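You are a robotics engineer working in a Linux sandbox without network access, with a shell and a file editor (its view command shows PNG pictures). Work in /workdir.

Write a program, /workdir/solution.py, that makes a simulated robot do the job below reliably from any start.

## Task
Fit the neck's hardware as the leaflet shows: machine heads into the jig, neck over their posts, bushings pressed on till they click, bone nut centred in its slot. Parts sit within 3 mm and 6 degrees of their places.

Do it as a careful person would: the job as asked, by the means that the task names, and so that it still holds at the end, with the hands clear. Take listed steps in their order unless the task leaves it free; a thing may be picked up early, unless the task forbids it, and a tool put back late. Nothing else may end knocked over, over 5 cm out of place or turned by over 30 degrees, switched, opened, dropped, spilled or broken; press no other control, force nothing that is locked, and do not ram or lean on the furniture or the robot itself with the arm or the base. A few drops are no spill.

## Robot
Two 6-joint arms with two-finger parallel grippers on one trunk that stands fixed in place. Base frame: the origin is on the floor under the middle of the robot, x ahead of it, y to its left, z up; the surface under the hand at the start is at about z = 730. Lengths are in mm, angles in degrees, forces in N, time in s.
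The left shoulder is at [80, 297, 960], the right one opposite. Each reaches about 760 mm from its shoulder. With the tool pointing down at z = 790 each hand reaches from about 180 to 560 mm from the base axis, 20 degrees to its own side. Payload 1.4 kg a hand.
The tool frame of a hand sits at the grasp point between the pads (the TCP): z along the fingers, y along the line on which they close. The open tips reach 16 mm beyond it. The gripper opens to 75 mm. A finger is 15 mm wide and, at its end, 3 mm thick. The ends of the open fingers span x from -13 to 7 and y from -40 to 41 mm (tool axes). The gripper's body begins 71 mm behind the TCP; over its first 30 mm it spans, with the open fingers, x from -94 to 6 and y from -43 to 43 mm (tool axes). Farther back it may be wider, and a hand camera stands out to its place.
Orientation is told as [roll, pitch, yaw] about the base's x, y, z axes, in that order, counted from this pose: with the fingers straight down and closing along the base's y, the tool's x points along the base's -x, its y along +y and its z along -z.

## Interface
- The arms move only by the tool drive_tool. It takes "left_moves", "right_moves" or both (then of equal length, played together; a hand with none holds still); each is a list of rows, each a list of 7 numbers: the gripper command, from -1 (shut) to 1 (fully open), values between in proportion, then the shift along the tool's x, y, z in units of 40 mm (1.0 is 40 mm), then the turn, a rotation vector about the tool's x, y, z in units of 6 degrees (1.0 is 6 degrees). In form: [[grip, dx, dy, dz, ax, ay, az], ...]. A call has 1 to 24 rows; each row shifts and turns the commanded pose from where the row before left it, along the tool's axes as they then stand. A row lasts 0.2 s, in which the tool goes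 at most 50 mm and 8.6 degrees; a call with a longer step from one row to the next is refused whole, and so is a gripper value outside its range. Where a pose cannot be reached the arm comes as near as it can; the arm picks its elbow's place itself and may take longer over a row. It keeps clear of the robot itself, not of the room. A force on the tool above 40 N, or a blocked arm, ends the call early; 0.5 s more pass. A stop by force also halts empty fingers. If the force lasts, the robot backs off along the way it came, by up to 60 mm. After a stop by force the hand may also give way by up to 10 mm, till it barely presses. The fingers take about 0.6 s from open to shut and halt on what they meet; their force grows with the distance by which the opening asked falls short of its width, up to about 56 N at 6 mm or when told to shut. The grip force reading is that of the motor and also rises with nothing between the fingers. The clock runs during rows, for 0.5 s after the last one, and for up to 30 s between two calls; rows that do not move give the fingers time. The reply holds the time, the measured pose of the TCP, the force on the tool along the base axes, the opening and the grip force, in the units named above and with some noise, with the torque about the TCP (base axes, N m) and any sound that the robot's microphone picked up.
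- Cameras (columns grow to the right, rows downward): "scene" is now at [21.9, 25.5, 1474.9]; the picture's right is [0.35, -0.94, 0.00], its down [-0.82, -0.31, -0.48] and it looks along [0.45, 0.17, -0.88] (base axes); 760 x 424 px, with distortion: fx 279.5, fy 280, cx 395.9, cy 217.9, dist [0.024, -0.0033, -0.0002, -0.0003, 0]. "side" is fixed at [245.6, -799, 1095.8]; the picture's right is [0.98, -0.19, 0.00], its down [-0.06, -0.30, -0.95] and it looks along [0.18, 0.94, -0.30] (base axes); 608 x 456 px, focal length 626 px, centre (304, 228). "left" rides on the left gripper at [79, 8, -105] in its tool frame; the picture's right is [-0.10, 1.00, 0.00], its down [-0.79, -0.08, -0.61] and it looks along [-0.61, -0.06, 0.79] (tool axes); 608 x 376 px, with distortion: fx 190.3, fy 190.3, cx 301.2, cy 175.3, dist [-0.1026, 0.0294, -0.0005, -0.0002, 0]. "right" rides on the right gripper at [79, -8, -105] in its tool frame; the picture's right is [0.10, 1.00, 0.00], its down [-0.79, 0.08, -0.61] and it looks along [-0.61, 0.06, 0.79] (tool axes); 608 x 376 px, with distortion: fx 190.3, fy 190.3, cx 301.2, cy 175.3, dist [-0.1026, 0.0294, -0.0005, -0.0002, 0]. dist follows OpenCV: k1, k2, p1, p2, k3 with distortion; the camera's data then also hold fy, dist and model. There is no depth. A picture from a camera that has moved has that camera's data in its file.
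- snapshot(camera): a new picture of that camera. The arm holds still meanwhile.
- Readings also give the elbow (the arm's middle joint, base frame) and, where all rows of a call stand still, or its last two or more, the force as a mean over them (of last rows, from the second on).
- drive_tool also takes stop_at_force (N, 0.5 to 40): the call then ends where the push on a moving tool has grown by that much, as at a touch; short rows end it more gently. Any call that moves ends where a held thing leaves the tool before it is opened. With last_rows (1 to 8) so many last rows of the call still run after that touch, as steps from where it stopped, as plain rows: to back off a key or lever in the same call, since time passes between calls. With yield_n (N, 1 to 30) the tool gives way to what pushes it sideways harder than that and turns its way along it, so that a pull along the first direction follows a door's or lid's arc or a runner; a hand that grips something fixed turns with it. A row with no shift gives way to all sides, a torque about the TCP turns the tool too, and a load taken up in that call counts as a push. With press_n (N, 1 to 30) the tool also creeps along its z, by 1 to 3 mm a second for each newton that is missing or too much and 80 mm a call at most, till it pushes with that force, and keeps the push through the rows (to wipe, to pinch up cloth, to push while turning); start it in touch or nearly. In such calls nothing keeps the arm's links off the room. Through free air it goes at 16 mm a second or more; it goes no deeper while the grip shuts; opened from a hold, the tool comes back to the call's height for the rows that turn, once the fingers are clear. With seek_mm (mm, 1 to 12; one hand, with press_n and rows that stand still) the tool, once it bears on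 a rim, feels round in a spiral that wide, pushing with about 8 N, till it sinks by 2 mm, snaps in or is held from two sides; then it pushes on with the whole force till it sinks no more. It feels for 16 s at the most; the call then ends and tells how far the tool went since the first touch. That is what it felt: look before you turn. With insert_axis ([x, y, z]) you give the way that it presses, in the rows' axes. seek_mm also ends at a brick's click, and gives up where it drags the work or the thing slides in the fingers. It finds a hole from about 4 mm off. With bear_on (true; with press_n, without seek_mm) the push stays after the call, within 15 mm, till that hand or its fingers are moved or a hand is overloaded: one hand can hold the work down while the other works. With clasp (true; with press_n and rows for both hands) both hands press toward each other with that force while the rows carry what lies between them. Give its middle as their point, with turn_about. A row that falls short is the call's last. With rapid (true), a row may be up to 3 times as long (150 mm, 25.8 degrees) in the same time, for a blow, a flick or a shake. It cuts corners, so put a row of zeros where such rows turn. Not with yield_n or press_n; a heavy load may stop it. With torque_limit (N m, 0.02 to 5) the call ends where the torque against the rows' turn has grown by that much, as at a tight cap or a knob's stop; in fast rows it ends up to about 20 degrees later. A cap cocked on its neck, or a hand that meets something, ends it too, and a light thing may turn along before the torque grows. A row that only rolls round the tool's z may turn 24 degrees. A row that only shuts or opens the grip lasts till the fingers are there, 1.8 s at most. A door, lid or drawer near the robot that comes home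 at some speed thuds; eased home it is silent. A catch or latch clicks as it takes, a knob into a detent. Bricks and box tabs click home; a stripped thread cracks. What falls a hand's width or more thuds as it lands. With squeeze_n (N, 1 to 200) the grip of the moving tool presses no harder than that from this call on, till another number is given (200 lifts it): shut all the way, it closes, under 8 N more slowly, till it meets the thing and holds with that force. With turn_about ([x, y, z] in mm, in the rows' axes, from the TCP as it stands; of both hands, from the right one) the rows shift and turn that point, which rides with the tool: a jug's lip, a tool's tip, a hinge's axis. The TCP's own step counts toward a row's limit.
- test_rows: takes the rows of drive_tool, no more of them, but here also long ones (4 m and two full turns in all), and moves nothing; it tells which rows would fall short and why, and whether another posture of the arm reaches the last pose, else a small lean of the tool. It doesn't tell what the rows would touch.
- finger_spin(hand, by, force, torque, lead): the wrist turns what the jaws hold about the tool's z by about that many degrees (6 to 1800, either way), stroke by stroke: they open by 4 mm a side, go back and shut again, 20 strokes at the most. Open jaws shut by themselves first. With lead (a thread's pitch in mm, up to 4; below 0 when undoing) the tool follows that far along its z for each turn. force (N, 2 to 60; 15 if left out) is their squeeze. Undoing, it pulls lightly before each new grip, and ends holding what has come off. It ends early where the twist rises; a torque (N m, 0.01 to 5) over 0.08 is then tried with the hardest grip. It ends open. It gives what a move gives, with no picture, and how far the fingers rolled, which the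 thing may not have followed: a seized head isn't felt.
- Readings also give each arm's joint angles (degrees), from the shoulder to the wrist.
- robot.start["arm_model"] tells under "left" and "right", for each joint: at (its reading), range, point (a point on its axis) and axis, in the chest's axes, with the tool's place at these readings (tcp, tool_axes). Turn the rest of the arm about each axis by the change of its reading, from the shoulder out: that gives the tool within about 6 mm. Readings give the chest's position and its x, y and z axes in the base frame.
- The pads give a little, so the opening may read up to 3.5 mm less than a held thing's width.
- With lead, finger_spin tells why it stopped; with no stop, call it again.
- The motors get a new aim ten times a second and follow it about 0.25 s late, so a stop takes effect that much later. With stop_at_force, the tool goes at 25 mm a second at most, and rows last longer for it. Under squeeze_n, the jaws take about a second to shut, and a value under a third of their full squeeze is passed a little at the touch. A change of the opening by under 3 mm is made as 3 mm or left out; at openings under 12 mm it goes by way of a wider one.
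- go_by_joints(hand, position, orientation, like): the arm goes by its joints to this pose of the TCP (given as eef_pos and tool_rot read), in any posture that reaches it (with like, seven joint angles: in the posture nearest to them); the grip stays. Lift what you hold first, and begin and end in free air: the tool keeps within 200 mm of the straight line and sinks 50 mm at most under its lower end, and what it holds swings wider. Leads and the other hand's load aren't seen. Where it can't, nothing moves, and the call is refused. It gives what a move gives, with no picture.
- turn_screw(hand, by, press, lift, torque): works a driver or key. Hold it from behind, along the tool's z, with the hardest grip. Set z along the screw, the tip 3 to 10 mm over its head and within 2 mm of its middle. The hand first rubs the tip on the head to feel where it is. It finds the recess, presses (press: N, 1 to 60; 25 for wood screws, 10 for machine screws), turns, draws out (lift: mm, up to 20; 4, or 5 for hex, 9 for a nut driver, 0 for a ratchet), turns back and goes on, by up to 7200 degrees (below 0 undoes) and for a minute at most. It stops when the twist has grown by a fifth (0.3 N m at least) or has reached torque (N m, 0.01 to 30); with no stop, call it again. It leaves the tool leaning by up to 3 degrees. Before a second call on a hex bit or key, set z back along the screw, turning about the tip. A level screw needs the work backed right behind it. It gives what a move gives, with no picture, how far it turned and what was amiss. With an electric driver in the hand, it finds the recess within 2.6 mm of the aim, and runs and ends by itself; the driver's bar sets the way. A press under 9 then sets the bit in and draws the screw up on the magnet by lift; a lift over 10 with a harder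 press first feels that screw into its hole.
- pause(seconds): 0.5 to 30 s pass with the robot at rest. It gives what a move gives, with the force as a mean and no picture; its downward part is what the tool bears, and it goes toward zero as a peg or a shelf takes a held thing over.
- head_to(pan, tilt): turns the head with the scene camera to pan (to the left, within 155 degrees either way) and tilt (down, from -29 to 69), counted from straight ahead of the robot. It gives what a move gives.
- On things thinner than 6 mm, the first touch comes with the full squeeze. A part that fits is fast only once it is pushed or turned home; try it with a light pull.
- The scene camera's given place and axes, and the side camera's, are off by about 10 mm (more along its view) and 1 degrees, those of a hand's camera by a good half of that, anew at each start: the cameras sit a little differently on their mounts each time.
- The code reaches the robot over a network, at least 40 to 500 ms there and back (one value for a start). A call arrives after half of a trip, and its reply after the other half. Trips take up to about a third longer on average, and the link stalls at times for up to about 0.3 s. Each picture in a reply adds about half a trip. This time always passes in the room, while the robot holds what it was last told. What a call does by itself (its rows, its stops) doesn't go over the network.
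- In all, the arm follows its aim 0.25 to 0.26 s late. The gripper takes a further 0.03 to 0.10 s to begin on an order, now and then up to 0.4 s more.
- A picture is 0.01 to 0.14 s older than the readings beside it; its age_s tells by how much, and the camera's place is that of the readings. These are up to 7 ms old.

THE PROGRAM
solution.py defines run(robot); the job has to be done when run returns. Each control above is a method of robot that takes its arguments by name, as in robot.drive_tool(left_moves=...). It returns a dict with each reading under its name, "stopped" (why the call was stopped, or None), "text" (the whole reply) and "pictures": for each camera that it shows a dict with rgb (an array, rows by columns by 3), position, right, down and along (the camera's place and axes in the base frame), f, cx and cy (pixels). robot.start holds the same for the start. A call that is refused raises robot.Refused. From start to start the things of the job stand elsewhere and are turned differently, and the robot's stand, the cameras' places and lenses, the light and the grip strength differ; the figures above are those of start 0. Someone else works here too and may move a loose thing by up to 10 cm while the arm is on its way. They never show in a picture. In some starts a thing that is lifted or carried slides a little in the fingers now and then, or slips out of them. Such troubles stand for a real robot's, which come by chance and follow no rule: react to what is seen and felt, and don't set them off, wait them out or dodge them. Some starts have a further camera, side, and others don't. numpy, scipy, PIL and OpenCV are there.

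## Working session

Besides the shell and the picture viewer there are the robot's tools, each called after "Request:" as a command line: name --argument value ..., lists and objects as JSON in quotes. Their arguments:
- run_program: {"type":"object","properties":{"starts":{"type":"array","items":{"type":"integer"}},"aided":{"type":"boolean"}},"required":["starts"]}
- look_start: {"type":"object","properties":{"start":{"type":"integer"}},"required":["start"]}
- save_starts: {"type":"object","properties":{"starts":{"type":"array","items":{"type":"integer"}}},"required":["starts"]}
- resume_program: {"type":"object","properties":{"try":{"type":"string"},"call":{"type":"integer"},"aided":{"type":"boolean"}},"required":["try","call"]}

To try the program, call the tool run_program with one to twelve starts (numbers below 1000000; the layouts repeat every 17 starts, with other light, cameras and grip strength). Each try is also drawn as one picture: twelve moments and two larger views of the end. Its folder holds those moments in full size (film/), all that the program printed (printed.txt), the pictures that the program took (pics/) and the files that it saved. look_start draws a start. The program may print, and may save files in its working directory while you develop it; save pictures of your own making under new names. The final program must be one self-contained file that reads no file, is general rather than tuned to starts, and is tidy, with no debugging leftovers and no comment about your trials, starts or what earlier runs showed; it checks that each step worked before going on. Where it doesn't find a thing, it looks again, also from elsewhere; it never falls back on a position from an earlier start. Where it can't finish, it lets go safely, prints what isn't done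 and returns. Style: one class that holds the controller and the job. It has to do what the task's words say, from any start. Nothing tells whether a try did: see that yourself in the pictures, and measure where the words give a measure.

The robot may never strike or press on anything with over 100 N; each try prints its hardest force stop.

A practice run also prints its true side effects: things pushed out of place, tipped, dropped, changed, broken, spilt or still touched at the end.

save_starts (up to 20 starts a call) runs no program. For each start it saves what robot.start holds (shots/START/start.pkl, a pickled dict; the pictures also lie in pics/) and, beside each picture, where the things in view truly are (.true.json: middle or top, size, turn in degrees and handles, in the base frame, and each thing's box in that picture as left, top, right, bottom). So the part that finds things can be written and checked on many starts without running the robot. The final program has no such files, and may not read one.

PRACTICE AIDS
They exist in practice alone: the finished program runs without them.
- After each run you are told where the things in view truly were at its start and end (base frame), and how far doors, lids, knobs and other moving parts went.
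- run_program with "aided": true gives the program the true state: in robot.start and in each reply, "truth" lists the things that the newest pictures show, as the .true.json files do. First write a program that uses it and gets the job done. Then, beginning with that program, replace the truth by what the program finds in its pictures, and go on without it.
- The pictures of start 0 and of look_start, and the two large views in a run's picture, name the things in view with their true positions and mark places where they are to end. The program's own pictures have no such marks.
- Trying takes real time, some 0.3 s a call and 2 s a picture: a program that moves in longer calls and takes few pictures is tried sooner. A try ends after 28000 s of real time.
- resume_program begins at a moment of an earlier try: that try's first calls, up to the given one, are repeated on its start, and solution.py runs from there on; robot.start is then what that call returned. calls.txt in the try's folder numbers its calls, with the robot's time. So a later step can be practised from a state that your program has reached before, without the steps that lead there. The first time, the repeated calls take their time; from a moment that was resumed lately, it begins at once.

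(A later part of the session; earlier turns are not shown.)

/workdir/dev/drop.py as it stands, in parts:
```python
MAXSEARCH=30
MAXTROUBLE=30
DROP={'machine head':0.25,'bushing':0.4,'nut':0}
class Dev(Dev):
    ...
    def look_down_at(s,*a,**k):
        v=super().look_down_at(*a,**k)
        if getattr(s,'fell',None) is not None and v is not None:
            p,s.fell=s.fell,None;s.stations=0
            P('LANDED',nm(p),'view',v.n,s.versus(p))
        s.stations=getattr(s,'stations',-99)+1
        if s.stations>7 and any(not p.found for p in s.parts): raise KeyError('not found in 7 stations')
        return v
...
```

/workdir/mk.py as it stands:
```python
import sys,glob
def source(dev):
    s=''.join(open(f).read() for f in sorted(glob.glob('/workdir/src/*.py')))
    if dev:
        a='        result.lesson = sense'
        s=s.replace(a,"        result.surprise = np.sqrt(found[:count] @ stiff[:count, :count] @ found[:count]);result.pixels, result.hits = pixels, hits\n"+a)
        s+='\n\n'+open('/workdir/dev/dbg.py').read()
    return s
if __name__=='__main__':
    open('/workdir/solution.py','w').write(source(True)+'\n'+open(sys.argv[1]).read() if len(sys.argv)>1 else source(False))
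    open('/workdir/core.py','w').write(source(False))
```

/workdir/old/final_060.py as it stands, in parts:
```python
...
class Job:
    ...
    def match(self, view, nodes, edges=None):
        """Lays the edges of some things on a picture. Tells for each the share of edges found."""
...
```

View /workdir/v/a.png

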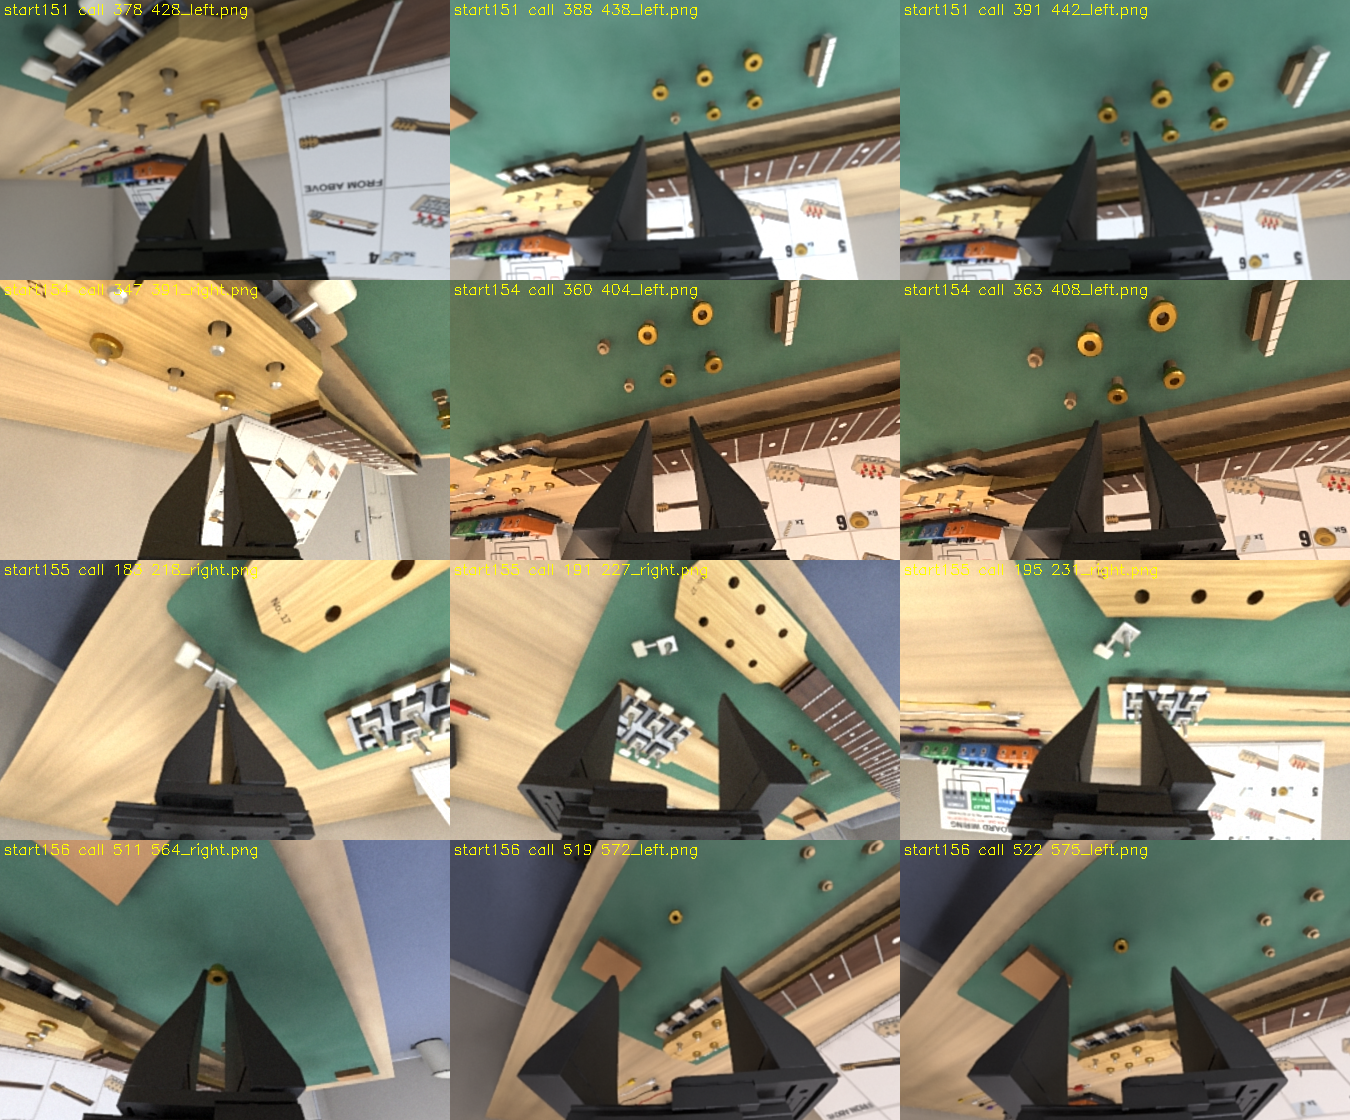

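View /workdir/v/b.png

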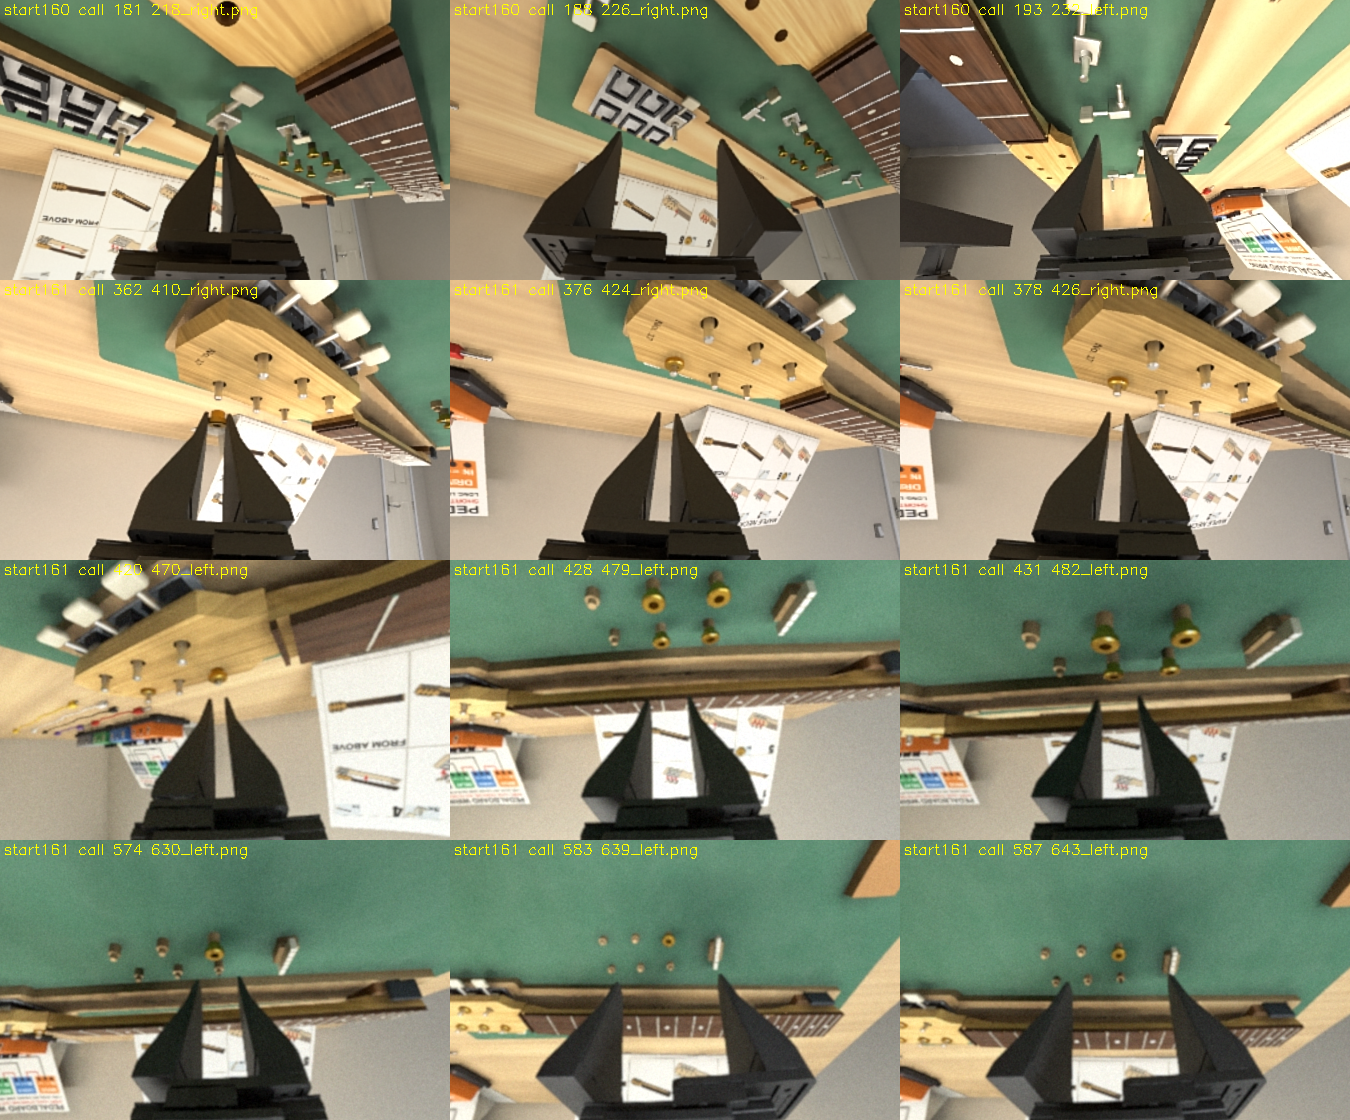

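```bash
cd /workdir && rm -rf src_060 && cp -r src src_060
python - <<'EOF'
import glob,re,collections
seen=collections.OrderedDict();n=set()
for f in sorted(glob.glob('/workdir/runs/0[2-5]*_start*/log.txt')):
    run=f.split('/')[-2];L=open(f).read().split('\n');held=None;k=0
    if any('FOUND' in l for l in L) and any('nut8' in l and 'in hand' in l for l in L): n.add(run.split('_')[1])
    if any('DROPPED' in l for l in L): continue
    for l in L:
        m=re.match(r'\s+in hand (\S+)',l)
        if m: held=m.group(1);k+=1
        if 'left the tool' in l and '!!' in l: seen.setdefault(run.split('_')[1],[]).append((run[:3],held,k))
print(len(n),'starts reached the nut')
for s,v in seen.items(): print(s,v)
EOF
```

```text
93 starts reached the nut
start0 [('025', 'nut8', 14), ('025', 'nut8', 15)]
start25 [('026', 'bass9', 6)]
start26 [('026', 'bass9', 4)]
start40 [('027', 'nut8', 16)]
start44 [('027', 'bush16', 15)]
start55 [('028', 'neck7', 9)]
start91 [('034', 'neck7', 10), ('034', 'neck7', 11)]
start92 [('034', 'bush20', 19)]
start93 [('034', 'bass9', 6)]
start101 [('041', 'bush15', 1)]
start113 [('045', 'bush18', 10)]
start114 [('045', 'neck7', 9)]
start124 [('048', 'neck7', 7)]
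start125 [('048', 'bush19', 14)]
start134 [('053', 'bass13', 9)]
start139 [('053', 'bush17', 16)]
start140 [('053', 'bush17', 13)]
start142 [('054', 'treb11', 1)]
```

```bash
cd /workdir && sed -i "s/s.stations>7/s.stations>9/; s/not found in 7/not found in 9/; s/^MAXTROUBLE=30/MAXTROUBLE=24\nMAXREAL=1300/" dev/drop.py && python mk.py dev/drop.py
```

```text
(no output)
```

Request:
run_program --starts '[163,164,165,166,167,168,169,170]' --aided true

```text
start 163: the program ran to its end; ended at 562 s after 226 calls; force stops 0; side effects: none; picture: runs/061_start163/film.png
truly, at the start (base frame, mm): maple guitar neck middle [326.0, 147.0, 765.0], turned -90.0 degrees; treble machine head middle [420.0, 77.0, 757.0], turned -86.0 degrees; treble machine head middle [420.0, 26.0, 757.0], turned -95.0 degrees; treble machine head middle [420.0, -29.0, 757.0], turned -88.0 degrees; bass machine head middle [420.0, -80.0, 757.0], turned -86.0 degrees; bass machine head middle [420.0, -135.0, 757.0], turned -95.0 degrees; bass machine head middle [377.0, -218.0, 757.0], turned 83.0 degrees; bone string nut middle [423.0, 270.0, 752.0], turned -90.0 degrees; brass bushing middle [402.0, 212.0, 752.0], turned 90.0 degrees; brass bushing middle [402.0, 172.0, 752.0], turned 90.0 degrees; brass bushing middle [402.0, 132.0, 752.0], turned 90.0 degrees; brass bushing middle [444.0, 212.0, 752.0], turned 90.0 degrees; brass bushing middle [444.0, 172.0, 752.0], turned 90.0 degrees; brass bushing middle [444.0, 132.0, 752.0], turned 90.0 degrees; yellow power plug middle [543.0, -399.0, 736.0], turned 92.0 degrees; green job board middle [444.0, 150.0, 741.0], turned -90.0 degrees
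truly, at the end (base frame, mm): maple guitar neck middle [326.0, 147.0, 765.0], turned -90.0 degrees; treble machine head middle [503.0, -95.0, 772.0], turned -90.0 degrees; treble machine head middle [504.0, -132.0, 772.0], turned -90.0 degrees; treble machine head middle [503.0, -58.0, 772.0], turned -90.0 degrees; bass machine head middle [577.0, -58.0, 772.0], turned -90.0 degrees; bass machine head middle [520.0, -119.0, 772.0], turned -19.0 degrees; bass machine head middle [377.0, -218.0, 757.0], turned 83.0 degrees; bone string nut middle [423.0, 270.0, 752.0], turned -90.0 degrees; brass bushing middle [402.0, 212.0, 752.0], turned 90.0 degrees; brass bushing middle [402.0, 172.0, 752.0], turned 90.0 degrees; brass bushing middle [402.0, 132.0, 752.0], turned 90.0 degrees; brass bushing middle [444.0, 212.0, 752.0], turned 90.0 degrees; brass bushing middle [444.0, 172.0, 752.0], turned 90.0 degrees; brass bushing middle [444.0, 132.0, 752.0], turned 90.0 degrees; headstock jig middle [540.0, 156.0, 758.0], turned -90.0 degrees; green job board middle [444.0, 150.0, 741.0], turned -90.0 degrees
gave up 'not found in 9 stations'

start 164: the program ran to its end; ended at 684 s after 360 calls; force stops 0; side effects: none; picture: runs/061_start164/film.png
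truly, at the start (base frame, mm): maple guitar neck middle [326.0, 97.0, 765.0], turned -90.0 degrees; treble machine head middle [435.0, 45.0, 757.0], turned 81.0 degrees; treble machine head middle [420.0, -24.0, 757.0], turned -95.0 degrees; treble machine head middle [408.0, -75.0, 757.0], turned 86.0 degrees; bass machine head middle [420.0, -130.0, 757.0], turned -86.0 degrees; bass machine head middle [420.0, -185.0, 757.0], turned -95.0 degrees; bass machine head middle [336.0, -268.0, 757.0], turned 104.0 degrees; bone string nut middle [423.0, 220.0, 752.0], turned -90.0 degrees; brass bushing middle [402.0, 162.0, 752.0], turned 90.0 degrees; brass bushing middle [402.0, 122.0, 752.0], turned 90.0 degrees; brass bushing middle [402.0, 82.0, 752.0], turned 90.0 degrees; brass bushing middle [444.0, 162.0, 752.0], turned 90.0 degrees; brass bushing middle [444.0, 122.0, 752.0], turned 90.0 degrees; brass bushing middle [444.0, 82.0, 752.0], turned 90.0 degrees; green job board middle [444.0, 100.0, 741.0], turned -90.0 degrees; headstock jig middle [540.0, 106.0, 758.0], turned -90.0 degrees
truly, at the end (base frame, mm): maple guitar neck middle [540.0, 97.0, 777.0], turned -90.0 degrees; treble machine head middle [503.0, -145.0, 772.0], turned -91.0 degrees; treble machine head middle [503.0, -108.0, 772.0], turned -90.0 degrees; treble machine head middle [503.0, -182.0, 772.0], turned -90.0 degrees; bass machine head middle [577.0, -108.0, 772.0], turned -90.0 degrees; bass machine head middle [577.0, -145.0, 772.0], turned -90.0 degrees; bass machine head middle [577.0, -182.0, 772.0], turned -90.0 degrees; bone string nut middle [423.0, 220.0, 752.0], turned -90.0 degrees; brass bushing middle [402.0, 162.0, 752.0], turned 90.0 degrees; brass bushing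 middle [402.0, 122.0, 752.0], turned 90.0 degrees; brass bushing middle [390.0, -234.0, 745.0], turned 50.0 degrees; brass bushing middle [444.0, 162.0, 752.0], turned 90.0 degrees; brass bushing middle [444.0, 122.0, 752.0], turned 90.0 degrees; brass bushing middle [561.0, -106.0, 778.0], turned 62.0 degrees; green job board middle [444.0, 100.0, 741.0], turned -90.0 degrees; headstock jig middle [540.0, 106.0, 758.0], turned -90.0 degrees
gave up 'not found in 9 stations'

start 165: the program ran to its end; ended at 1274 s after 539 calls; force stops 0; side effects: none; picture: runs/061_start165/film.png
truly, at the start (base frame, mm): maple guitar neck middle [276.0, 247.0, 765.0], turned -90.0 degrees; treble machine head middle [370.0, 177.0, 757.0], turned -86.0 degrees; treble machine head middle [370.0, 126.0, 757.0], turned -95.0 degrees; treble machine head middle [401.0, 35.0, 757.0], turned -144.0 degrees; bass machine head middle [388.0, -39.0, 757.0], turned -122.0 degrees; bass machine head middle [381.0, -141.0, 752.0], turned -176.0 degrees; bass machine head middle [285.0, -96.0, 757.0], turned -90.0 degrees; bone string nut middle [373.0, 370.0, 752.0], turned -90.0 degrees; brass bushing middle [352.0, 312.0, 752.0], turned 90.0 degrees; brass bushing middle [352.0, 272.0, 752.0], turned 90.0 degrees; brass bushing middle [352.0, 232.0, 752.0], turned 90.0 degrees; brass bushing middle [394.0, 312.0, 752.0], turned 90.0 degrees; brass bushing middle [394.0, 272.0, 752.0], turned 90.0 degrees; brass bushing middle [394.0, 232.0, 752.0], turned 90.0 degrees; green job board middle [394.0, 250.0, 741.0], turned -90.0 degrees; headstock jig middle [490.0, 256.0, 758.0], turned -90.0 degrees
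truly, at the end (base frame, mm): maple guitar neck middle [489.0, 247.0, 777.0], turned -90.0 degrees; treble machine head middle [453.0, 41.0, 772.0], turned -90.0 degrees; treble machine head middle [453.0, 4.0, 772.0], turned -90.0 degrees; treble machine head middle [453.0, -33.0, 772.0], turned -90.0 degrees; bass machine head middle [527.0, 5.0, 772.0], turned -90.0 degrees; bass machine head middle [527.0, -33.0, 772.0], turned -90.0 degrees; bass machine head middle [527.0, 42.0, 772.0], turned -90.0 degrees; bone string nut middle [373.0, 370.0, 752.0], turned -90.0 degrees; brass bushing middle [352.0, 312.0, 752.0], turned 90.0 degrees; brass bushing middle [352.0, 272.0, 752.0], turned 90.0 degrees; brass bushing middle [352.0, 232.0, 752.0], turned 90.0 degrees; brass bushing middle [394.0, 312.0, 752.0], turned 90.0 degrees; brass bushing middle [394.0, 272.0, 752.0], turned 90.0 degrees; brass bushing middle [511.0, 44.0, 778.0], turned 84.0 degrees; green job board middle [394.0, 250.0, 741.0], turned -90.0 degrees; headstock jig middle [490.0, 256.0, 758.0], turned -90.0 degrees
gave up 'out of real time'

start 166: the program ran to its end; ended at 526 s after 169 calls; force stops 0; side effects: none; picture: runs/061_start166/film.png
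truly, at the start (base frame, mm): maple guitar neck middle [376.0, 97.0, 765.0], turned -90.0 degrees; treble machine head middle [470.0, 27.0, 757.0], turned -86.0 degrees; treble machine head middle [470.0, -24.0, 757.0], turned -95.0 degrees; treble machine head middle [470.0, -79.0, 757.0], turned -88.0 degrees; bass machine head middle [470.0, -130.0, 757.0], turned -86.0 degrees; bass machine head middle [473.0, -196.0, 757.0], turned -128.0 degrees; bass machine head middle [394.0, -270.0, 757.0], turned 144.0 degrees; bone string nut middle [473.0, 220.0, 752.0], turned -90.0 degrees; brass bushing middle [452.0, 162.0, 752.0], turned 90.0 degrees; brass bushing middle [452.0, 122.0, 752.0], turned 90.0 degrees; brass bushing middle [452.0, 82.0, 752.0], turned 90.0 degrees; brass bushing middle [494.0, 162.0, 752.0], turned 90.0 degrees; brass bushing middle [494.0, 122.0, 752.0], turned 90.0 degrees; brass bushing middle [494.0, 82.0, 752.0], turned 90.0 degrees; green job board middle [494.0, 100.0, 741.0], turned -90.0 degrees; headstock jig middle [590.0, 106.0, 758.0], turned -90.0 degrees
truly, at the end (base frame, mm): maple guitar neck middle [376.0, 97.0, 765.0], turned -90.0 degrees; treble machine head middle [553.0, -145.0, 772.0], turned -90.0 degrees; treble machine head middle [553.0, -183.0, 772.0], turned -90.0 degrees; treble machine head middle [553.0, -108.0, 772.0], turned -90.0 degrees; bass machine head middle [675.0, -59.0, 743.0], turned 159.0 degrees; bass machine head middle [473.0, -196.0, 757.0], turned -128.0 degrees; bass machine head middle [394.0, -270.0, 757.0], turned 144.0 degrees; bone string nut middle [473.0, 220.0, 752.0], turned -90.0 degrees; brass bushing middle [452.0, 162.0, 752.0], turned 90.0 degrees; brass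 bushing middle [452.0, 122.0, 752.0], turned 90.0 degrees; brass bushing middle [452.0, 82.0, 752.0], turned 90.0 degrees; brass bushing middle [494.0, 162.0, 752.0], turned 90.0 degrees; brass bushing middle [494.0, 122.0, 752.0], turned 90.0 degrees; brass bushing middle [494.0, 82.0, 752.0], turned 90.0 degrees; green job board middle [494.0, 100.0, 741.0], turned -90.0 degrees; headstock jig middle [590.0, 106.0, 758.0], turned -90.0 degrees
gave up 'not found in 9 stations'

start 167: the program ran to its end; ended at 1202 s after 615 calls; force stops 1, the hardest at 40 N; side effects: none; picture: runs/061_start167/film.png
truly, at the start (base frame, mm): maple guitar neck middle [376.0, 97.0, 765.0], turned -90.0 degrees; treble machine head middle [470.0, 27.0, 757.0], turned -86.0 degrees; treble machine head middle [470.0, -24.0, 757.0], turned -95.0 degrees; treble machine head middle [470.0, -79.0, 757.0], turned -88.0 degrees; bass machine head middle [470.0, -130.0, 757.0], turned -86.0 degrees; bass machine head middle [474.0, -226.0, 757.0], turned -95.0 degrees; bass machine head middle [382.0, -285.0, 753.0], turned 150.0 degrees; bone string nut middle [473.0, 220.0, 752.0], turned -90.0 degrees; brass bushing middle [452.0, 162.0, 752.0], turned 90.0 degrees; brass bushing middle [452.0, 122.0, 752.0], turned 90.0 degrees; brass bushing middle [452.0, 82.0, 752.0], turned 90.0 degrees; brass bushing middle [494.0, 162.0, 752.0], turned 90.0 degrees; brass bushing middle [494.0, 122.0, 752.0], turned 90.0 degrees; brass bushing middle [494.0, 82.0, 752.0], turned 90.0 degrees; green job board middle [494.0, 100.0, 741.0], turned -90.0 degrees; headstock jig middle [590.0, 106.0, 758.0], turned -90.0 degrees
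truly, at the end (base frame, mm): maple guitar neck middle [590.0, 97.0, 777.0], turned -90.0 degrees; treble machine head middle [554.0, -183.0, 772.0], turned -89.0 degrees; treble machine head middle [553.0, -146.0, 772.0], turned -90.0 degrees; treble machine head middle [553.0, -109.0, 772.0], turned -90.0 degrees; bass machine head middle [627.0, -108.0, 772.0], turned -90.0 degrees; bass machine head middle [627.0, -146.0, 772.0], turned -90.0 degrees; bass machine head middle [628.0, -183.0, 772.0], turned -90.0 degrees; bone string nut middle [473.0, 220.0, 752.0], turned -90.0 degrees; brass bushing middle [452.0, 162.0, 752.0], turned 90.0 degrees; brass bushing middle [452.0, 122.0, 752.0], turned 90.0 degrees; brass bushing middle [387.0, 224.0, 744.0], turned 96.0 degrees; brass bushing middle [494.0, 162.0, 752.0], turned 90.0 degrees; brass bushing middle [612.0, -106.0, 779.0], turned 61.0 degrees; brass bushing middle [389.0, 267.0, 744.0], turned -164.0 degrees; headstock jig middle [590.0, 106.0, 758.0], turned -90.0 degrees; leaflet middle [825.0, 5.0, 863.0], turned -89.0 degrees
truly, parts that move: mailer right inner wall turns from 90 (shut) to 0 (open) degrees: -0 at the start, -0 to -0 on the way, -0 at the end; mailer right wall top turns from 90 (shut) to 0 (open) degrees: -0 at the start, -0 to -0 on the way, -0 at the end
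gave up 'out of real time'

start 168: the program ran to its end; ended at 1336 s after 673 calls; force stops 0; side effects: neck bush is still touched; picture: runs/061_start168/film.png
truly, at the start (base frame, mm): maple guitar neck middle [426.0, 247.0, 765.0], turned -90.0 degrees; treble machine head middle [520.0, 177.0, 757.0], turned -86.0 degrees; treble machine head middle [520.0, 126.0, 757.0], turned -95.0 degrees; treble machine head middle [520.0, 71.0, 757.0], turned -88.0 degrees; bass machine head middle [520.0, 20.0, 757.0], turned -86.0 degrees; bass machine head middle [537.0, -75.0, 757.0], turned -84.0 degrees; bass machine head middle [440.0, -115.0, 757.0], turned -131.0 degrees; bone string nut middle [523.0, 370.0, 752.0], turned -90.0 degrees; brass bushing middle [502.0, 312.0, 752.0], turned 90.0 degrees; brass bushing middle [502.0, 272.0, 752.0], turned 90.0 degrees; brass bushing middle [502.0, 232.0, 752.0], turned 90.0 degrees; brass bushing middle [544.0, 312.0, 752.0], turned 90.0 degrees; brass bushing middle [544.0, 272.0, 752.0], turned 90.0 degrees; brass bushing middle [544.0, 232.0, 752.0], turned 90.0 degrees; green job board middle [544.0, 250.0, 741.0], turned -90.0 degrees; headstock jig middle [640.0, 256.0, 758.0], turned -90.0 degrees
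truly, at the end (base frame, mm): maple guitar neck middle [616.0, 248.0, 777.0], turned -95.0 degrees; treble machine head middle [558.0, 9.0, 772.0], turned -95.0 degrees; treble machine head middle [561.0, 46.0, 772.0], turned -94.0 degrees; treble machine head middle [555.0, -27.0, 772.0], turned -95.0 degrees; bass machine head middle [629.0, -33.0, 772.0], turned -94.0 degrees; bass machine head middle [635.0, 40.0, 772.0], turned -94.0 degrees; bass machine head middle [632.0, 4.0, 772.0], turned -94.0 degrees; bone string nut middle [523.0, 370.0, 752.0], turned -90.0 degrees; brass bushing middle [502.0, 312.0, 752.0], turned 90.0 degrees; brass bushing middle [502.0, 272.0, 752.0], turned 90.0 degrees; brass bushing middle [502.0, 232.0, 752.0], turned 90.0 degrees; brass bushing middle [544.0, 312.0, 752.0], turned 90.0 degrees; brass bushing middle [544.0, 272.0, 752.0], turned 90.0 degrees; brass bushing middle [415.0, 273.0, 774.0], turned -157.0 degrees; green job board middle [544.0, 250.0, 741.0], turned -90.0 degrees; headstock jig middle [614.0, 257.0, 758.0], turned -94.0 degrees
gave up 'out of real time'

start 169: the program ran to its end; ended at 749 s after 288 calls; force stops 0; side effects: none; picture: runs/061_start169/film.png
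truly, at the start (base frame, mm): maple guitar neck middle [376.0, 47.0, 765.0], turned -90.0 degrees; treble machine head middle [470.0, -23.0, 757.0], turned -86.0 degrees; treble machine head middle [470.0, -74.0, 757.0], turned -95.0 degrees; treble machine head middle [458.0, -272.0, 757.0], turned -97.0 degrees; bass machine head middle [470.0, -180.0, 757.0], turned -86.0 degrees; bass machine head middle [366.0, -321.0, 757.0], turned 134.0 degrees; bass machine head middle [467.0, -329.0, 752.0], turned 3.0 degrees; bone string nut middle [473.0, 170.0, 752.0], turned -90.0 degrees; brass bushing middle [452.0, 112.0, 752.0], turned 90.0 degrees; brass bushing middle [452.0, 72.0, 752.0], turned 90.0 degrees; brass bushing middle [452.0, 32.0, 752.0], turned 90.0 degrees; brass bushing middle [494.0, 112.0, 752.0], turned 90.0 degrees; brass bushing middle [494.0, 72.0, 752.0], turned 90.0 degrees; brass bushing middle [494.0, 32.0, 752.0], turned 90.0 degrees; green job board middle [494.0, 50.0, 741.0], turned -90.0 degrees; headstock jig middle [590.0, 56.0, 758.0], turned -90.0 degrees
truly, at the end (base frame, mm): maple guitar neck middle [376.0, 47.0, 765.0], turned -90.0 degrees; treble machine head middle [553.0, -158.0, 772.0], turned -90.0 degrees; treble machine head middle [551.0, -195.0, 772.0], turned -91.0 degrees; treble machine head middle [548.0, -233.0, 770.0], turned -90.0 degrees; bass machine head middle [676.0, -151.0, 753.0], turned -109.0 degrees; bass machine head middle [562.0, -226.0, 766.0], turned 41.0 degrees; bass machine head middle [627.0, -158.0, 772.0], turned -90.0 degrees; bone string nut middle [473.0, 170.0, 752.0], turned -90.0 degrees; brass bushing middle [452.0, 112.0, 752.0], turned 90.0 degrees; brass bushing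 middle [452.0, 72.0, 752.0], turned 90.0 degrees; brass bushing middle [452.0, 32.0, 752.0], turned 90.0 degrees; brass bushing middle [494.0, 112.0, 752.0], turned 90.0 degrees; brass bushing middle [494.0, 72.0, 752.0], turned 90.0 degrees; brass bushing middle [494.0, 32.0, 752.0], turned 90.0 degrees; green job board middle [494.0, 50.0, 741.0], turned -90.0 degrees; headstock jig middle [590.0, 56.0, 758.0], turned -90.0 degrees
gave up 'not found in 9 stations'

start 170: the program ran to its end; ended at 829 s after 324 calls; force stops 0; side effects: none; picture: runs/061_start170/film.png
truly, at the start (base frame, mm): maple guitar neck middle [276.0, 147.0, 765.0], turned -90.0 degrees; treble machine head middle [370.0, 77.0, 757.0], turned -86.0 degrees; treble machine head middle [370.0, 26.0, 757.0], turned -95.0 degrees; treble machine head middle [302.0, -215.0, 757.0], turned -4.0 degrees; bass machine head middle [370.0, -80.0, 757.0], turned -86.0 degrees; bass machine head middle [363.0, -249.0, 750.0], turned 171.0 degrees; bass machine head middle [370.0, -187.0, 757.0], turned -88.0 degrees; bone string nut middle [373.0, 270.0, 752.0], turned -90.0 degrees; brass bushing middle [352.0, 212.0, 752.0], turned 90.0 degrees; brass bushing middle [352.0, 172.0, 752.0], turned 90.0 degrees; brass bushing middle [352.0, 132.0, 752.0], turned 90.0 degrees; brass bushing middle [394.0, 212.0, 752.0], turned 90.0 degrees; brass bushing middle [394.0, 172.0, 752.0], turned 90.0 degrees; brass bushing middle [394.0, 132.0, 752.0], turned 90.0 degrees; green job board middle [394.0, 150.0, 741.0], turned -90.0 degrees; headstock jig middle [490.0, 156.0, 758.0], turned -90.0 degrees
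truly, at the end (base frame, mm): maple guitar neck middle [276.0, 147.0, 765.0], turned -90.0 degrees; treble machine head middle [420.0, 250.0, 757.0], turned -58.0 degrees; treble machine head middle [393.0, 385.0, 764.0], turned -100.0 degrees; treble machine head middle [302.0, -215.0, 757.0], turned -4.0 degrees; bass machine head middle [370.0, -80.0, 757.0], turned -86.0 degrees; bass machine head middle [359.0, -246.0, 748.0], turned 170.0 degrees; bass machine head middle [370.0, -187.0, 757.0], turned -88.0 degrees; bone string nut middle [373.0, 270.0, 752.0], turned -90.0 degrees; brass bushing middle [352.0, 212.0, 752.0], turned 90.0 degrees; brass bushing middle [352.0, 172.0, 752.0], turned 90.0 degrees; brass bushing middle [352.0, 132.0, 752.0], turned 90.0 degrees; brass bushing middle [394.0, 212.0, 752.0], turned 90.0 degrees; brass bushing middle [394.0, 172.0, 752.0], turned 90.0 degrees; brass bushing middle [394.0, 132.0, 752.0], turned 90.0 degrees; green job board middle [394.0, 150.0, 741.0], turned -90.0 degrees; headstock jig middle [490.0, 156.0, 758.0], turned -90.0 degrees
gave up the fingers did not close on a machine head
```

```bash
cd /workdir && cp old/final_060.py solution.py; for r in runs/061_*; do echo == $r; grep -E "^(TROUBLE|STANDUP|LANDED|GAVE|FINISHED|CRASH)|KeyError|left the tool" $r/log.txt | grep -v "TROUBLE dropped" | sed -E 's/err \[[^]]*\]//' | cut -c1-125 | head -24; done
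```

```text
== runs/061_start163
LANDED bass9 view 49  true bass [577.0, -58.0, 772.0] y-90.0 l0
GAVE UP ^^^
    if s.stations>9 and any(not p.found for p in s.parts): raise KeyError('not found in 9 stations')
KeyError: 'not found in 9 stations'
== runs/061_start164
LANDED bush18 view 80  true bras [540.0, -139.0, 784.0] y64.0 l0
STANDUP bush18/any [96.5 -239.5 40.1 y0.0 l0.0]  true bras [540.0, -139.0, 784.0] y64.0 l0
GAVE UP ^^^
    if s.stations>9 and any(not p.found for p in s.parts): raise KeyError('not found in 9 stations')
KeyError: 'not found in 9 stations'
== runs/061_start165
LANDED treb13 view 16  true treb [453.0, 41.0, 772.0] y-90.0 l0
LANDED bass12 view 45  true bass [428.0, -113.0, 743.0] y-30.0 l117
STANDUP bass12/any [23.6 -354.7 0.0 y-146.5 l0.0]  true bass [428.0, -113.0, 743.0] y-30.0 l117
STANDUP bass12/side [-33.7 -273.8 -0.0 y160.4 l0.0]  true bass [372.0, -45.0, 751.0] y-62.0 l90
STANDUP bass12/side [-9.8 -149.4 0.0 y149.9 l0.0]  true bass [392.0, 78.0, 751.0] y-72.0 l90
TROUBLE the fingers do not get round a machine head call 243 view 60
STANDUP bass12/side [-9.9 -149.2 0.2 y150.4 l0.1]  true bass [392.0, 78.0, 751.0] y-72.0 l90
STANDUP bass12/side [0.4 207.9 0.0 y-150.1 l0.0]  true bass [418.0, 453.0, 751.0] y-12.0 l90
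STANDUP bass12/side [-0.2 -105.7 -0.0 y150.0 l0.0]  true bass [402.0, 121.0, 751.0] y-72.0 l90
STANDUP bass12/side [-0.4 209.0 -0.0 y-150.0 l0.0]  true bass [417.0, 454.0, 751.0] y-12.0 l90
STANDUP bass12/side [0.8 -105.8 -0.0 y150.0 l0.0]  true bass [403.0, 121.0, 751.0] y-72.0 l90
STANDUP bass12/side [-0.4 209.7 0.0 y-150.1 l0.0]  true bass [417.0, 455.0, 751.0] y-12.0 l90
STANDUP bass12/side [-0.8 -104.8 0.0 y149.9 l0.0]  true bass [401.0, 122.0, 751.0] y-72.0 l90
GAVE UP                       ~~~~~~~~~~~~~~~~^^^^^^^^^^^^^^^^^^^^^^^
    if time.time()-T0>globals().get('MAXREAL',900): raise KeyError('out of real time')
KeyError: 'out of real time'
== runs/061_start166
LANDED treb11 view 10  true treb [475.0, -72.0, 757.0] y-89.0 l0
TROUBLE a machine head is not where it was call 69 view 19
LANDED bass12 view 36  true treb [553.0, -108.0, 772.0] y-90.0 l0
GAVE UP ^^^
    if s.stations>9 and any(not p.found for p in s.parts): raise KeyError('not found in 9 stations')
KeyError: 'not found in 9 stations'
== runs/061_start167
LANDED treb10 view 10  true treb [486.0, -78.0, 757.0] y-87.0 l0
TROUBLE a machine head is not where it was call 67 view 17
LANDED treb14 view 22  true treb [553.0, -108.0, 772.0] y-90.0 l0
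TROUBLE a machine head is not where it was call 137 view 35
LANDED bass9 view 55  true treb [553.0, -182.0, 772.0] y-90.0 l0
TROUBLE the right wrist does not follow call 255 view 64
TROUBLE the fingers did not close on a machine head call 266 view 67
LANDED bass13 view 78  true treb [553.0, -182.0, 772.0] y-91.0 l0
LANDED bush20 view 111  true bras [452.0, 82.0, 752.0] y90.0 l0
STANDUP bush20/side [38.3 84.0 0.0 y-30.0 l0.0]  true bras [533.0, 184.0, 745.0] y-140.0 l67
   !! stopped in row 8 (right hand): the held thing left the tool; the commanded pose is now the measured one ['stopped in ro
TROUBLE the right arm was stopped: None call 471 view 121
LANDED bush17 view 127  true bras [462.0, 72.0, 744.0] y113.0 l0
TROUBLE the fingers did not close on a bushing call 536 view 133
STANDUP bush17/any [-64.2 -59.0 0.0 y0.0 l0.0]  true bras [430.0, 41.0, 745.0] y98.0 l67
GAVE UP -1])]) and in_free_air:
    if time.time()-T0>globals().get('MAXREAL',900): raise KeyError('out of real time')
KeyError: 'out of real time'
== runs/061_start168
LANDED treb12 view 42  true bass [506.0, 423.0, 757.0] y-45.0 l0
LANDED bass9 view 71  true bass [632.0, 4.0, 772.0] y-93.0 l0
STANDUP bass9/side [-24.4 -162.8 -0.1 y68.3 l0.0]  true bass [498.0, 76.0, 751.0] y-157.0 l90
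LANDED bush18 view 107  true bras [534.0, 145.0, 744.0] y86.0 l180
STANDUP bush18/top [-10.2 -105.3 0.0 y0.0 l0.0]  true bras [534.0, 145.0, 744.0] y86.0 l180
STANDUP bush18/top [-137.7 -22.6 0.0 y0.0 l0.0]  true bras [406.0, 227.0, 745.0] y24.0 l67
TROUBLE a bushing is not where it was call 477 view 116
STANDUP bush18/any [-138.6 -22.0 0.0 y0.0 l0.0]  true bras [406.0, 227.0, 745.0] y24.0 l67
STANDUP bush18/side [-125.1 20.7 0.0 y-30.0 l0.0]  true bras [418.0, 271.0, 746.0] y-61.0 l90
TROUBLE a bushing is not where it was call 523 view 127
STANDUP bush18/any [-125.0 21.0 0.0 y0.0 l0.0]  true bras [418.0, 271.0, 746.0] y-61.0 l90
STANDUP bush18/top [-123.8 21.5 0.0 y0.0 l0.0]  true bras [421.0, 271.0, 744.0] y147.0 l180
STANDUP bush18/top [-135.7 19.2 0.0 y-0.0 l0.0]  true bras [408.0, 268.0, 745.0] y-12.0 l67
TROUBLE a bushing is not where it was call 595 view 145
STANDUP bush18/top [-135.7 19.0 0.0 y0.0 l0.0]  true bras [408.0, 268.0, 745.0] y-12.0 l67
STANDUP bush18/side [-133.4 22.8 0.0 y-15.0 l0.0]  true bras [410.0, 272.0, 746.0] y-59.0 l90
TROUBLE a bushing is not where it was call 644 view 156
STANDUP bush18/any [-133.3 22.6 0.0 y0.0 l0.0]  true bras [410.0, 272.0, 746.0] y-59.0 l90
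GAVE UP -1])]) and in_free_air:
    if time.time()-T0>globals().get('MAXREAL',900): raise KeyError('out of real time')
KeyError: 'out of real time'
== runs/061_start169
LANDED treb9 view 22  true treb [529.0, -228.0, 765.0] y-60.0 l39
LANDED bass10 view 39  true bass [676.0, -151.0, 753.0] y-109.0 l19
LANDED bass12 view 64  true bass [627.0, -158.0, 772.0] y-90.0 l0
TROUBLE a machine head is not where it was call 255 view 67
GAVE UP ^^^
    if s.stations>9 and any(not p.found for p in s.parts): raise KeyError('not found in 9 stations')
KeyError: 'not found in 9 stations'
== runs/061_start170
   !! stopped in row 10 (right hand): the held thing left the tool; the commanded pose is now the measured one ['stopped in r
TROUBLE the right arm was stopped: None call 38 view 11
LANDED treb13 view 16  true bass [370.0, -80.0, 757.0] y-86.0 l0
STANDUP bass13/side [35.8 -118.7 6.3 y-86.6 l0.0]  true treb [414.0, 47.0, 754.0] y1.0 l90
   !! stopped in row 6 (right hand): the held thing left the tool; the commanded pose is now the measured one ['stopped in ro
TROUBLE the right arm was stopped: None call 109 view 27
STANDUP bass12/any [38.4 -114.4 0.0 y124.5 l0.0]  true treb [433.0, 44.0, 762.0] y-80.0 l104
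STANDUP bass12/any [-9.5 211.2 0.0 y150.9 l0.0]  true treb [379.0, 368.0, 764.0] y15.0 l90
STANDUP bass12/any [-2.0 222.1 0.0 y-173.7 l0.0]  true treb [385.0, 379.0, 762.0] y22.0 l104
STANDUP bass12/any [-6.6 212.5 0.0 y155.5 l0.0]  true treb [381.0, 369.0, 764.0] y20.0 l90
STANDUP bass12/any [8.4 209.5 0.0 y-180.0 l0.0]  true treb [395.0, 371.0, 765.0] y-1.0 l91
   !! stopped in row 1 (left hand): the held thing left the tool; the commanded pose is now the measured one ['stopped in row
TROUBLE the fingers did not close on a machine head call 233 view 57
LANDED bass12/any view 58  true treb [390.0, 374.0, 764.0] y-27.0 l90
STANDUP bass12/any [-3.5 217.2 0.0 y111.3 l0.0]  true treb [390.0, 374.0, 764.0] y-27.0 l90
TROUBLE the left wrist does not follow call 255 view 61
STANDUP bass12/any [-3.5 217.2 0.0 y111.3 l0.0]  true treb [390.0, 374.0, 764.0] y-27.0 l90
TROUBLE the fingers do not get round a machine head call 306 view 66
STANDUP bass12/any [-3.5 217.2 0.0 y111.3 l0.0]  true treb [395.0, 377.0, 764.0] y-29.0 l90
TROUBLE the fingers did not close on a machine head call 324 view 68
GAVE UP Traceback (most recent call last):
```

```bash
cd /workdir && F='PLAN|TROUBLE|STANDUP|SETDOWN|set down|SEARCH|choose.*True|bare|brass|blot|outline|fingers 0|release|!!|^VIEW'; echo == 164; awk '/^LANDED bush18/{p=1} p' runs/061_start164/log.txt | grep -E "$F" | cut -c1-150 | head -26; echo == 168; awk '/^LANDED bush18/{p=1} p' runs/061_start168/log.txt | grep -E "$F" | grep -v ^VIEW | cut -c1-150 | head -64; echo == 165; awk '/^LANDED bass12/{p=1} p' runs/061_start165/log.txt | grep -E "PLAN|SETDOWN|MARK stand" | cut -c1-170 | head -12
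```

```text
== 164
   brass bush18/any True [96.3 -240.0 40.1 y0.0 l0.0] err [ 0.3 -1.   0.1] true bras [540.0, -139.0, 784.0] y64.0 l0
VIEW 81 right t=594.8 call=303 cpu=121 [510.4 -145.0 861.4 y15 t20]
   brass bush18/any True [96.5 -239.5 40.1 y0.0 l0.0] err [ 0.5 -0.5  0.1] true bras [540.0, -139.0, 784.0] y64.0 l0
STANDUP bush18/any [96.5 -239.5 40.1 y0.0 l0.0] err [ 0.5 -0.5  0.1] true bras [540.0, -139.0, 784.0] y64.0 l0
VIEW 82 right t=599.0 call=306 cpu=122 [528.1 -142.8 853.5 y-0 t35]
VIEW 83 right t=602.3 call=308 cpu=123 [532.9 -138.7 815.1 y-1 t37]
    fingers 0 -> 12.8
VIEW 84 right t=611.2 call=313 cpu=124 [528.7 -140.9 819.4 y-1 t35]
SETDOWN bush18/any [528.5 -139.8 819.5 y-1 t35]
VIEW 85 right t=618.9 call=317 cpu=125 [390.0 -235.9 789.2 y-30 t-24]
VIEW 86 right t=618.9 call=318 cpu=125 [390.6 -235.7 788.5 y-30 t-24]
   bare True
   release bush18/any on boar5 [-58.6 -331.0 4.0 y-30.2 l60.0] w 12.5
   set down [392.6 -235.9 784.1 y-30 t-25]
SEARCH [ -58.58 -330.99    4.39]
VIEW 87 right t=634.2 call=326 cpu=126 [391.1 -228.0 859.7 y15 t-5]
   brass bush18 False [-54.7 -333.0 0.0 y0.0 l0.0] 
VIEW 88 right t=638.3 call=330 cpu=127 [414.0 -221.4 862.6 y15 t0]
   brass bush18 False [-54.6 -334.0 0.0 y0.0 l0.0] 
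VIEW 89 right t=641.5 call=333 cpu=128 [342.0 -291.3 858.4 y-0 t-5]
   brass bush18 False [-56.6 -335.0 0.0 y0.0 l0.0] 
VIEW 90 right t=645.3 call=336 cpu=129 [342.1 -153.9 861.2 y30 t-5]
   brass bush18 False [-55.1 -334.0 0.0 y0.0 l0.0] 
VIEW 91 right t=650.6 call=340 cpu=129 [491.5 -290.1 855.9 y0 t10]
   brass bush18 False [-55.1 -334.0 0.0 y0.0 l0.0] 
VIEW 92 right t=656.2 call=344 cpu=131 [412.0 -90.4 860.6 y45 t-0]
== 168
   choose bush18 True [-12.5 -105.3 0.0 y-0.0 l0.0] err [-2.5 -0.3  0. ] true bras [534.0, 145.0, 744.0] y86.0 l180
   choose bush18/top True [-10.2 -105.3 0.0 y0.0 l0.0] err [-0.2 -0.3  0. ] true bras [534.0, 145.0, 744.0] y86.0 l180
STANDUP bush18/top [-10.2 -105.3 0.0 y0.0 l0.0] err [-0.2 -0.3  0. ] true bras [534.0, 145.0, 744.0] y86.0 l180
    fingers 0 -> 12.3
SETDOWN bush18/top [536.4 148.1 780.2 y-15 t44]
   bare True
   release bush18/top on boar5 [-143.0 -13.9 7.2 y-14.5 l74.6] w 12.3
   set down [417.3 222.7 783.3 y-59 t-31]
SEARCH [-143.03  -13.95    6.81]
   brass bush18/any True [-139.1 -22.3 0.0 y0.0 l0.0] err [-1.1  0.7 -1. ] true bras [406.0, 227.0, 745.0] y24.0 l67
   outline bush18/top False [-139.1 -22.3 0.0 y0.0 l0.0] [-139.  -22.    0.]
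   choose bush18/top True [-137.7 -22.6 0.0 y0.0 l0.0] err [ 0.3  0.4 -1. ] true bras [406.0, 227.0, 745.0] y24.0 l67
STANDUP bush18/top [-137.7 -22.6 0.0 y0.0 l0.0] err [ 0.3  0.4 -1. ] true bras [406.0, 227.0, 745.0] y24.0 l67
TROUBLE a bushing is not where it was call 477 view 116
SEARCH [-137.73  -22.63    0.  ]
   brass bush18/any True [-138.8 -23.0 0.0 y0.0 l0.0] err [-0.8  0.  -1. ] true bras [406.0, 227.0, 745.0] y24.0 l67
   outline bush18/top False [-138.8 -23.0 0.0 y0.0 l0.0] [-139.  -23.    0.]
   brass bush18/any True [-138.6 -22.0 0.0 y0.0 l0.0] err [-0.6  1.  -1. ] true bras [406.0, 227.0, 745.0] y24.0 l67
STANDUP bush18/any [-138.6 -22.0 0.0 y0.0 l0.0] err [-0.6  1.  -1. ] true bras [406.0, 227.0, 745.0] y24.0 l67
    fingers 0 -> 9.5
SETDOWN bush18/any [404.1 229.4 778.3 y0 t25]
   bare True
   release bush18/any on boar5 [-131.1 29.7 3.3 y-60.5 l60.1] w 9.5
   set down [424.8 270.4 782.1 y-60 t-36]
SEARCH [-131.14   29.7     4.39]
   brass bush18 False [-8.2 -16.7 8.0 y0.0 l0.0] 
   brass bush18/any True [-124.7 21.1 0.0 y0.0 l0.0] err [ 1.3  0.1 -2. ] true bras [418.0, 271.0, 746.0] y-61.0 l90
   outline bush18/side True [-125.1 20.7 0.0 y-30.0 l0.0] err [ 0.9 -0.3 -2. ] true bras [418.0, 271.0, 746.0] y-61.0 l90
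STANDUP bush18/side [-125.1 20.7 0.0 y-30.0 l0.0] err [ 0.9 -0.3 -2. ] true bras [418.0, 271.0, 746.0] y-61.0 l90
TROUBLE a bushing is not where it was call 523 view 127
SEARCH [-125.13   20.73   -0.  ]
   brass bush18 False [-125.8 21.7 0.0 y0.0 l0.0] 
   brass bush18/any True [-125.4 20.4 0.0 y0.0 l0.0] err [ 0.6 -0.6 -2. ] true bras [418.0, 271.0, 746.0] y-61.0 l90
   outline bush18/top False [-125.4 20.4 0.0 y0.0 l0.0] [-125.   20.    0.]
   brass bush18/any True [-125.0 21.0 0.0 y0.0 l0.0] err [ 1. -0. -2.] true bras [418.0, 271.0, 746.0] y-61.0 l90
STANDUP bush18/any [-125.0 21.0 0.0 y0.0 l0.0] err [ 1. -0. -2.] true bras [418.0, 271.0, 746.0] y-61.0 l90
    fingers 0 -> 13.2
SETDOWN bush18/any [418.2 273.5 778.2 y0 t26]
   bare True
   release bush18/any on boar5 [-130.6 28.3 3.5 y-60.0 l59.9] w 13.2
   set down [425.5 271.0 782.6 y-60 t-35]
SEARCH [-130.63   28.27    4.39]
   choose bush18 True [-124.6 21.6 0.0 y0.0 l0.0] err [-1.6  0.6  0. ] true bras [421.0, 271.0, 744.0] y147.0 l180
   choose bush18/top True [-123.8 21.5 0.0 y0.0 l0.0] err [-0.8  0.5  0. ] true bras [421.0, 271.0, 744.0] y147.0 l180
STANDUP bush18/top [-123.8 21.5 0.0 y0.0 l0.0] err [-0.8  0.5  0. ] true bras [421.0, 271.0, 744.0] y147.0 l180
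    fingers 0 -> 12.6
SETDOWN bush18/top [421.3 272.5 778.9 y0 t43]
   bare True
   release bush18/top on boar5 [-140.9 28.7 6.5 y-61.4 l75.3] w 12.6
   set down [416.5 268.0 780.0 y-61 t-34]
SEARCH [-140.89   28.72    6.84]
   brass bush18/any True [-137.0 19.1 0.0 y0.0 l0.0] err [-1.   1.1 -1. ] true bras [408.0, 268.0, 745.0] y-12.0 l67
   outline bush18/top False [-137.0 19.1 0.0 y0.0 l0.0] [-137.   19.    0.]
   choose bush18/top True [-135.7 19.2 0.0 y-0.0 l0.0] err [ 0.3  1.2 -1. ] true bras [408.0, 268.0, 745.0] y-12.0 l67
STANDUP bush18/top [-135.7 19.2 0.0 y-0.0 l0.0] err [ 0.3  1.2 -1. ] true bras [408.0, 268.0, 745.0] y-12.0 l67
TROUBLE a bushing is not where it was call 595 view 145
SEARCH [-135.68   19.18    0.  ]
   brass bush18/any True [-137.2 19.1 0.0 y0.0 l0.0] err [-1.2  1.1 -1. ] true bras [408.0, 268.0, 745.0] y-12.0 l67
   outline bush18/top False [-137.2 19.1 0.0 y0.0 l0.0] [-137.   19.    0.]
   choose bush18/top True [-135.7 19.0 0.0 y0.0 l0.0] err [ 0.3  1.  -1. ] true bras [408.0, 268.0, 745.0] y-12.0 l67
STANDUP bush18/top [-135.7 19.0 0.0 y0.0 l0.0] err [ 0.3  1.  -1. ] true bras [408.0, 268.0, 745.0] y-12.0 l67
    fingers 0 -> 9.5
SETDOWN bush18/top [410.5 270.0 782.0 y0 t43]
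   bare True
== 165
MARK stand call=189 t=446.9
SETDOWN bass12/any [401.5 -91.6 777.2 y34 t35]
MARK stand call=212 t=510.6
PLAN bass12/side [347.7 -7.8 739.0 y160.5 l0.0] left from [370.2 -15.8 760.6 y-20 t15] to boar5 [392.0 104.2 760.6 y-30 t15] cpu 2.4
MARK stand call=234 t=573.5
MARK stand call=243 t=607.5
PLAN bass12/side [371.3 117.0 739.1 y150.5 l0.1] left from [392.9 104.7 760.9 y-30 t10] to boar5 [402.2 488.7 760.8 y30 t10] cpu 2.1
MARK stand call=266 t=665.5
PLAN bass12/side [380.6 474.3 739.0 y-150.0 l0.0] left from [402.2 486.8 760.8 y30 t10] to boar5 [402.2 149.0 760.8 y-30 t10] cpu 1.7
MARK stand call=288 t=716.8
PLAN bass12/side [380.3 160.8 739.0 y150.1 l0.0] left from [401.9 148.3 760.8 y-30 t10] to boar5 [401.7 489.0 760.8 y30 t10] cpu 2.2
MARK stand call=311 t=774.0
```

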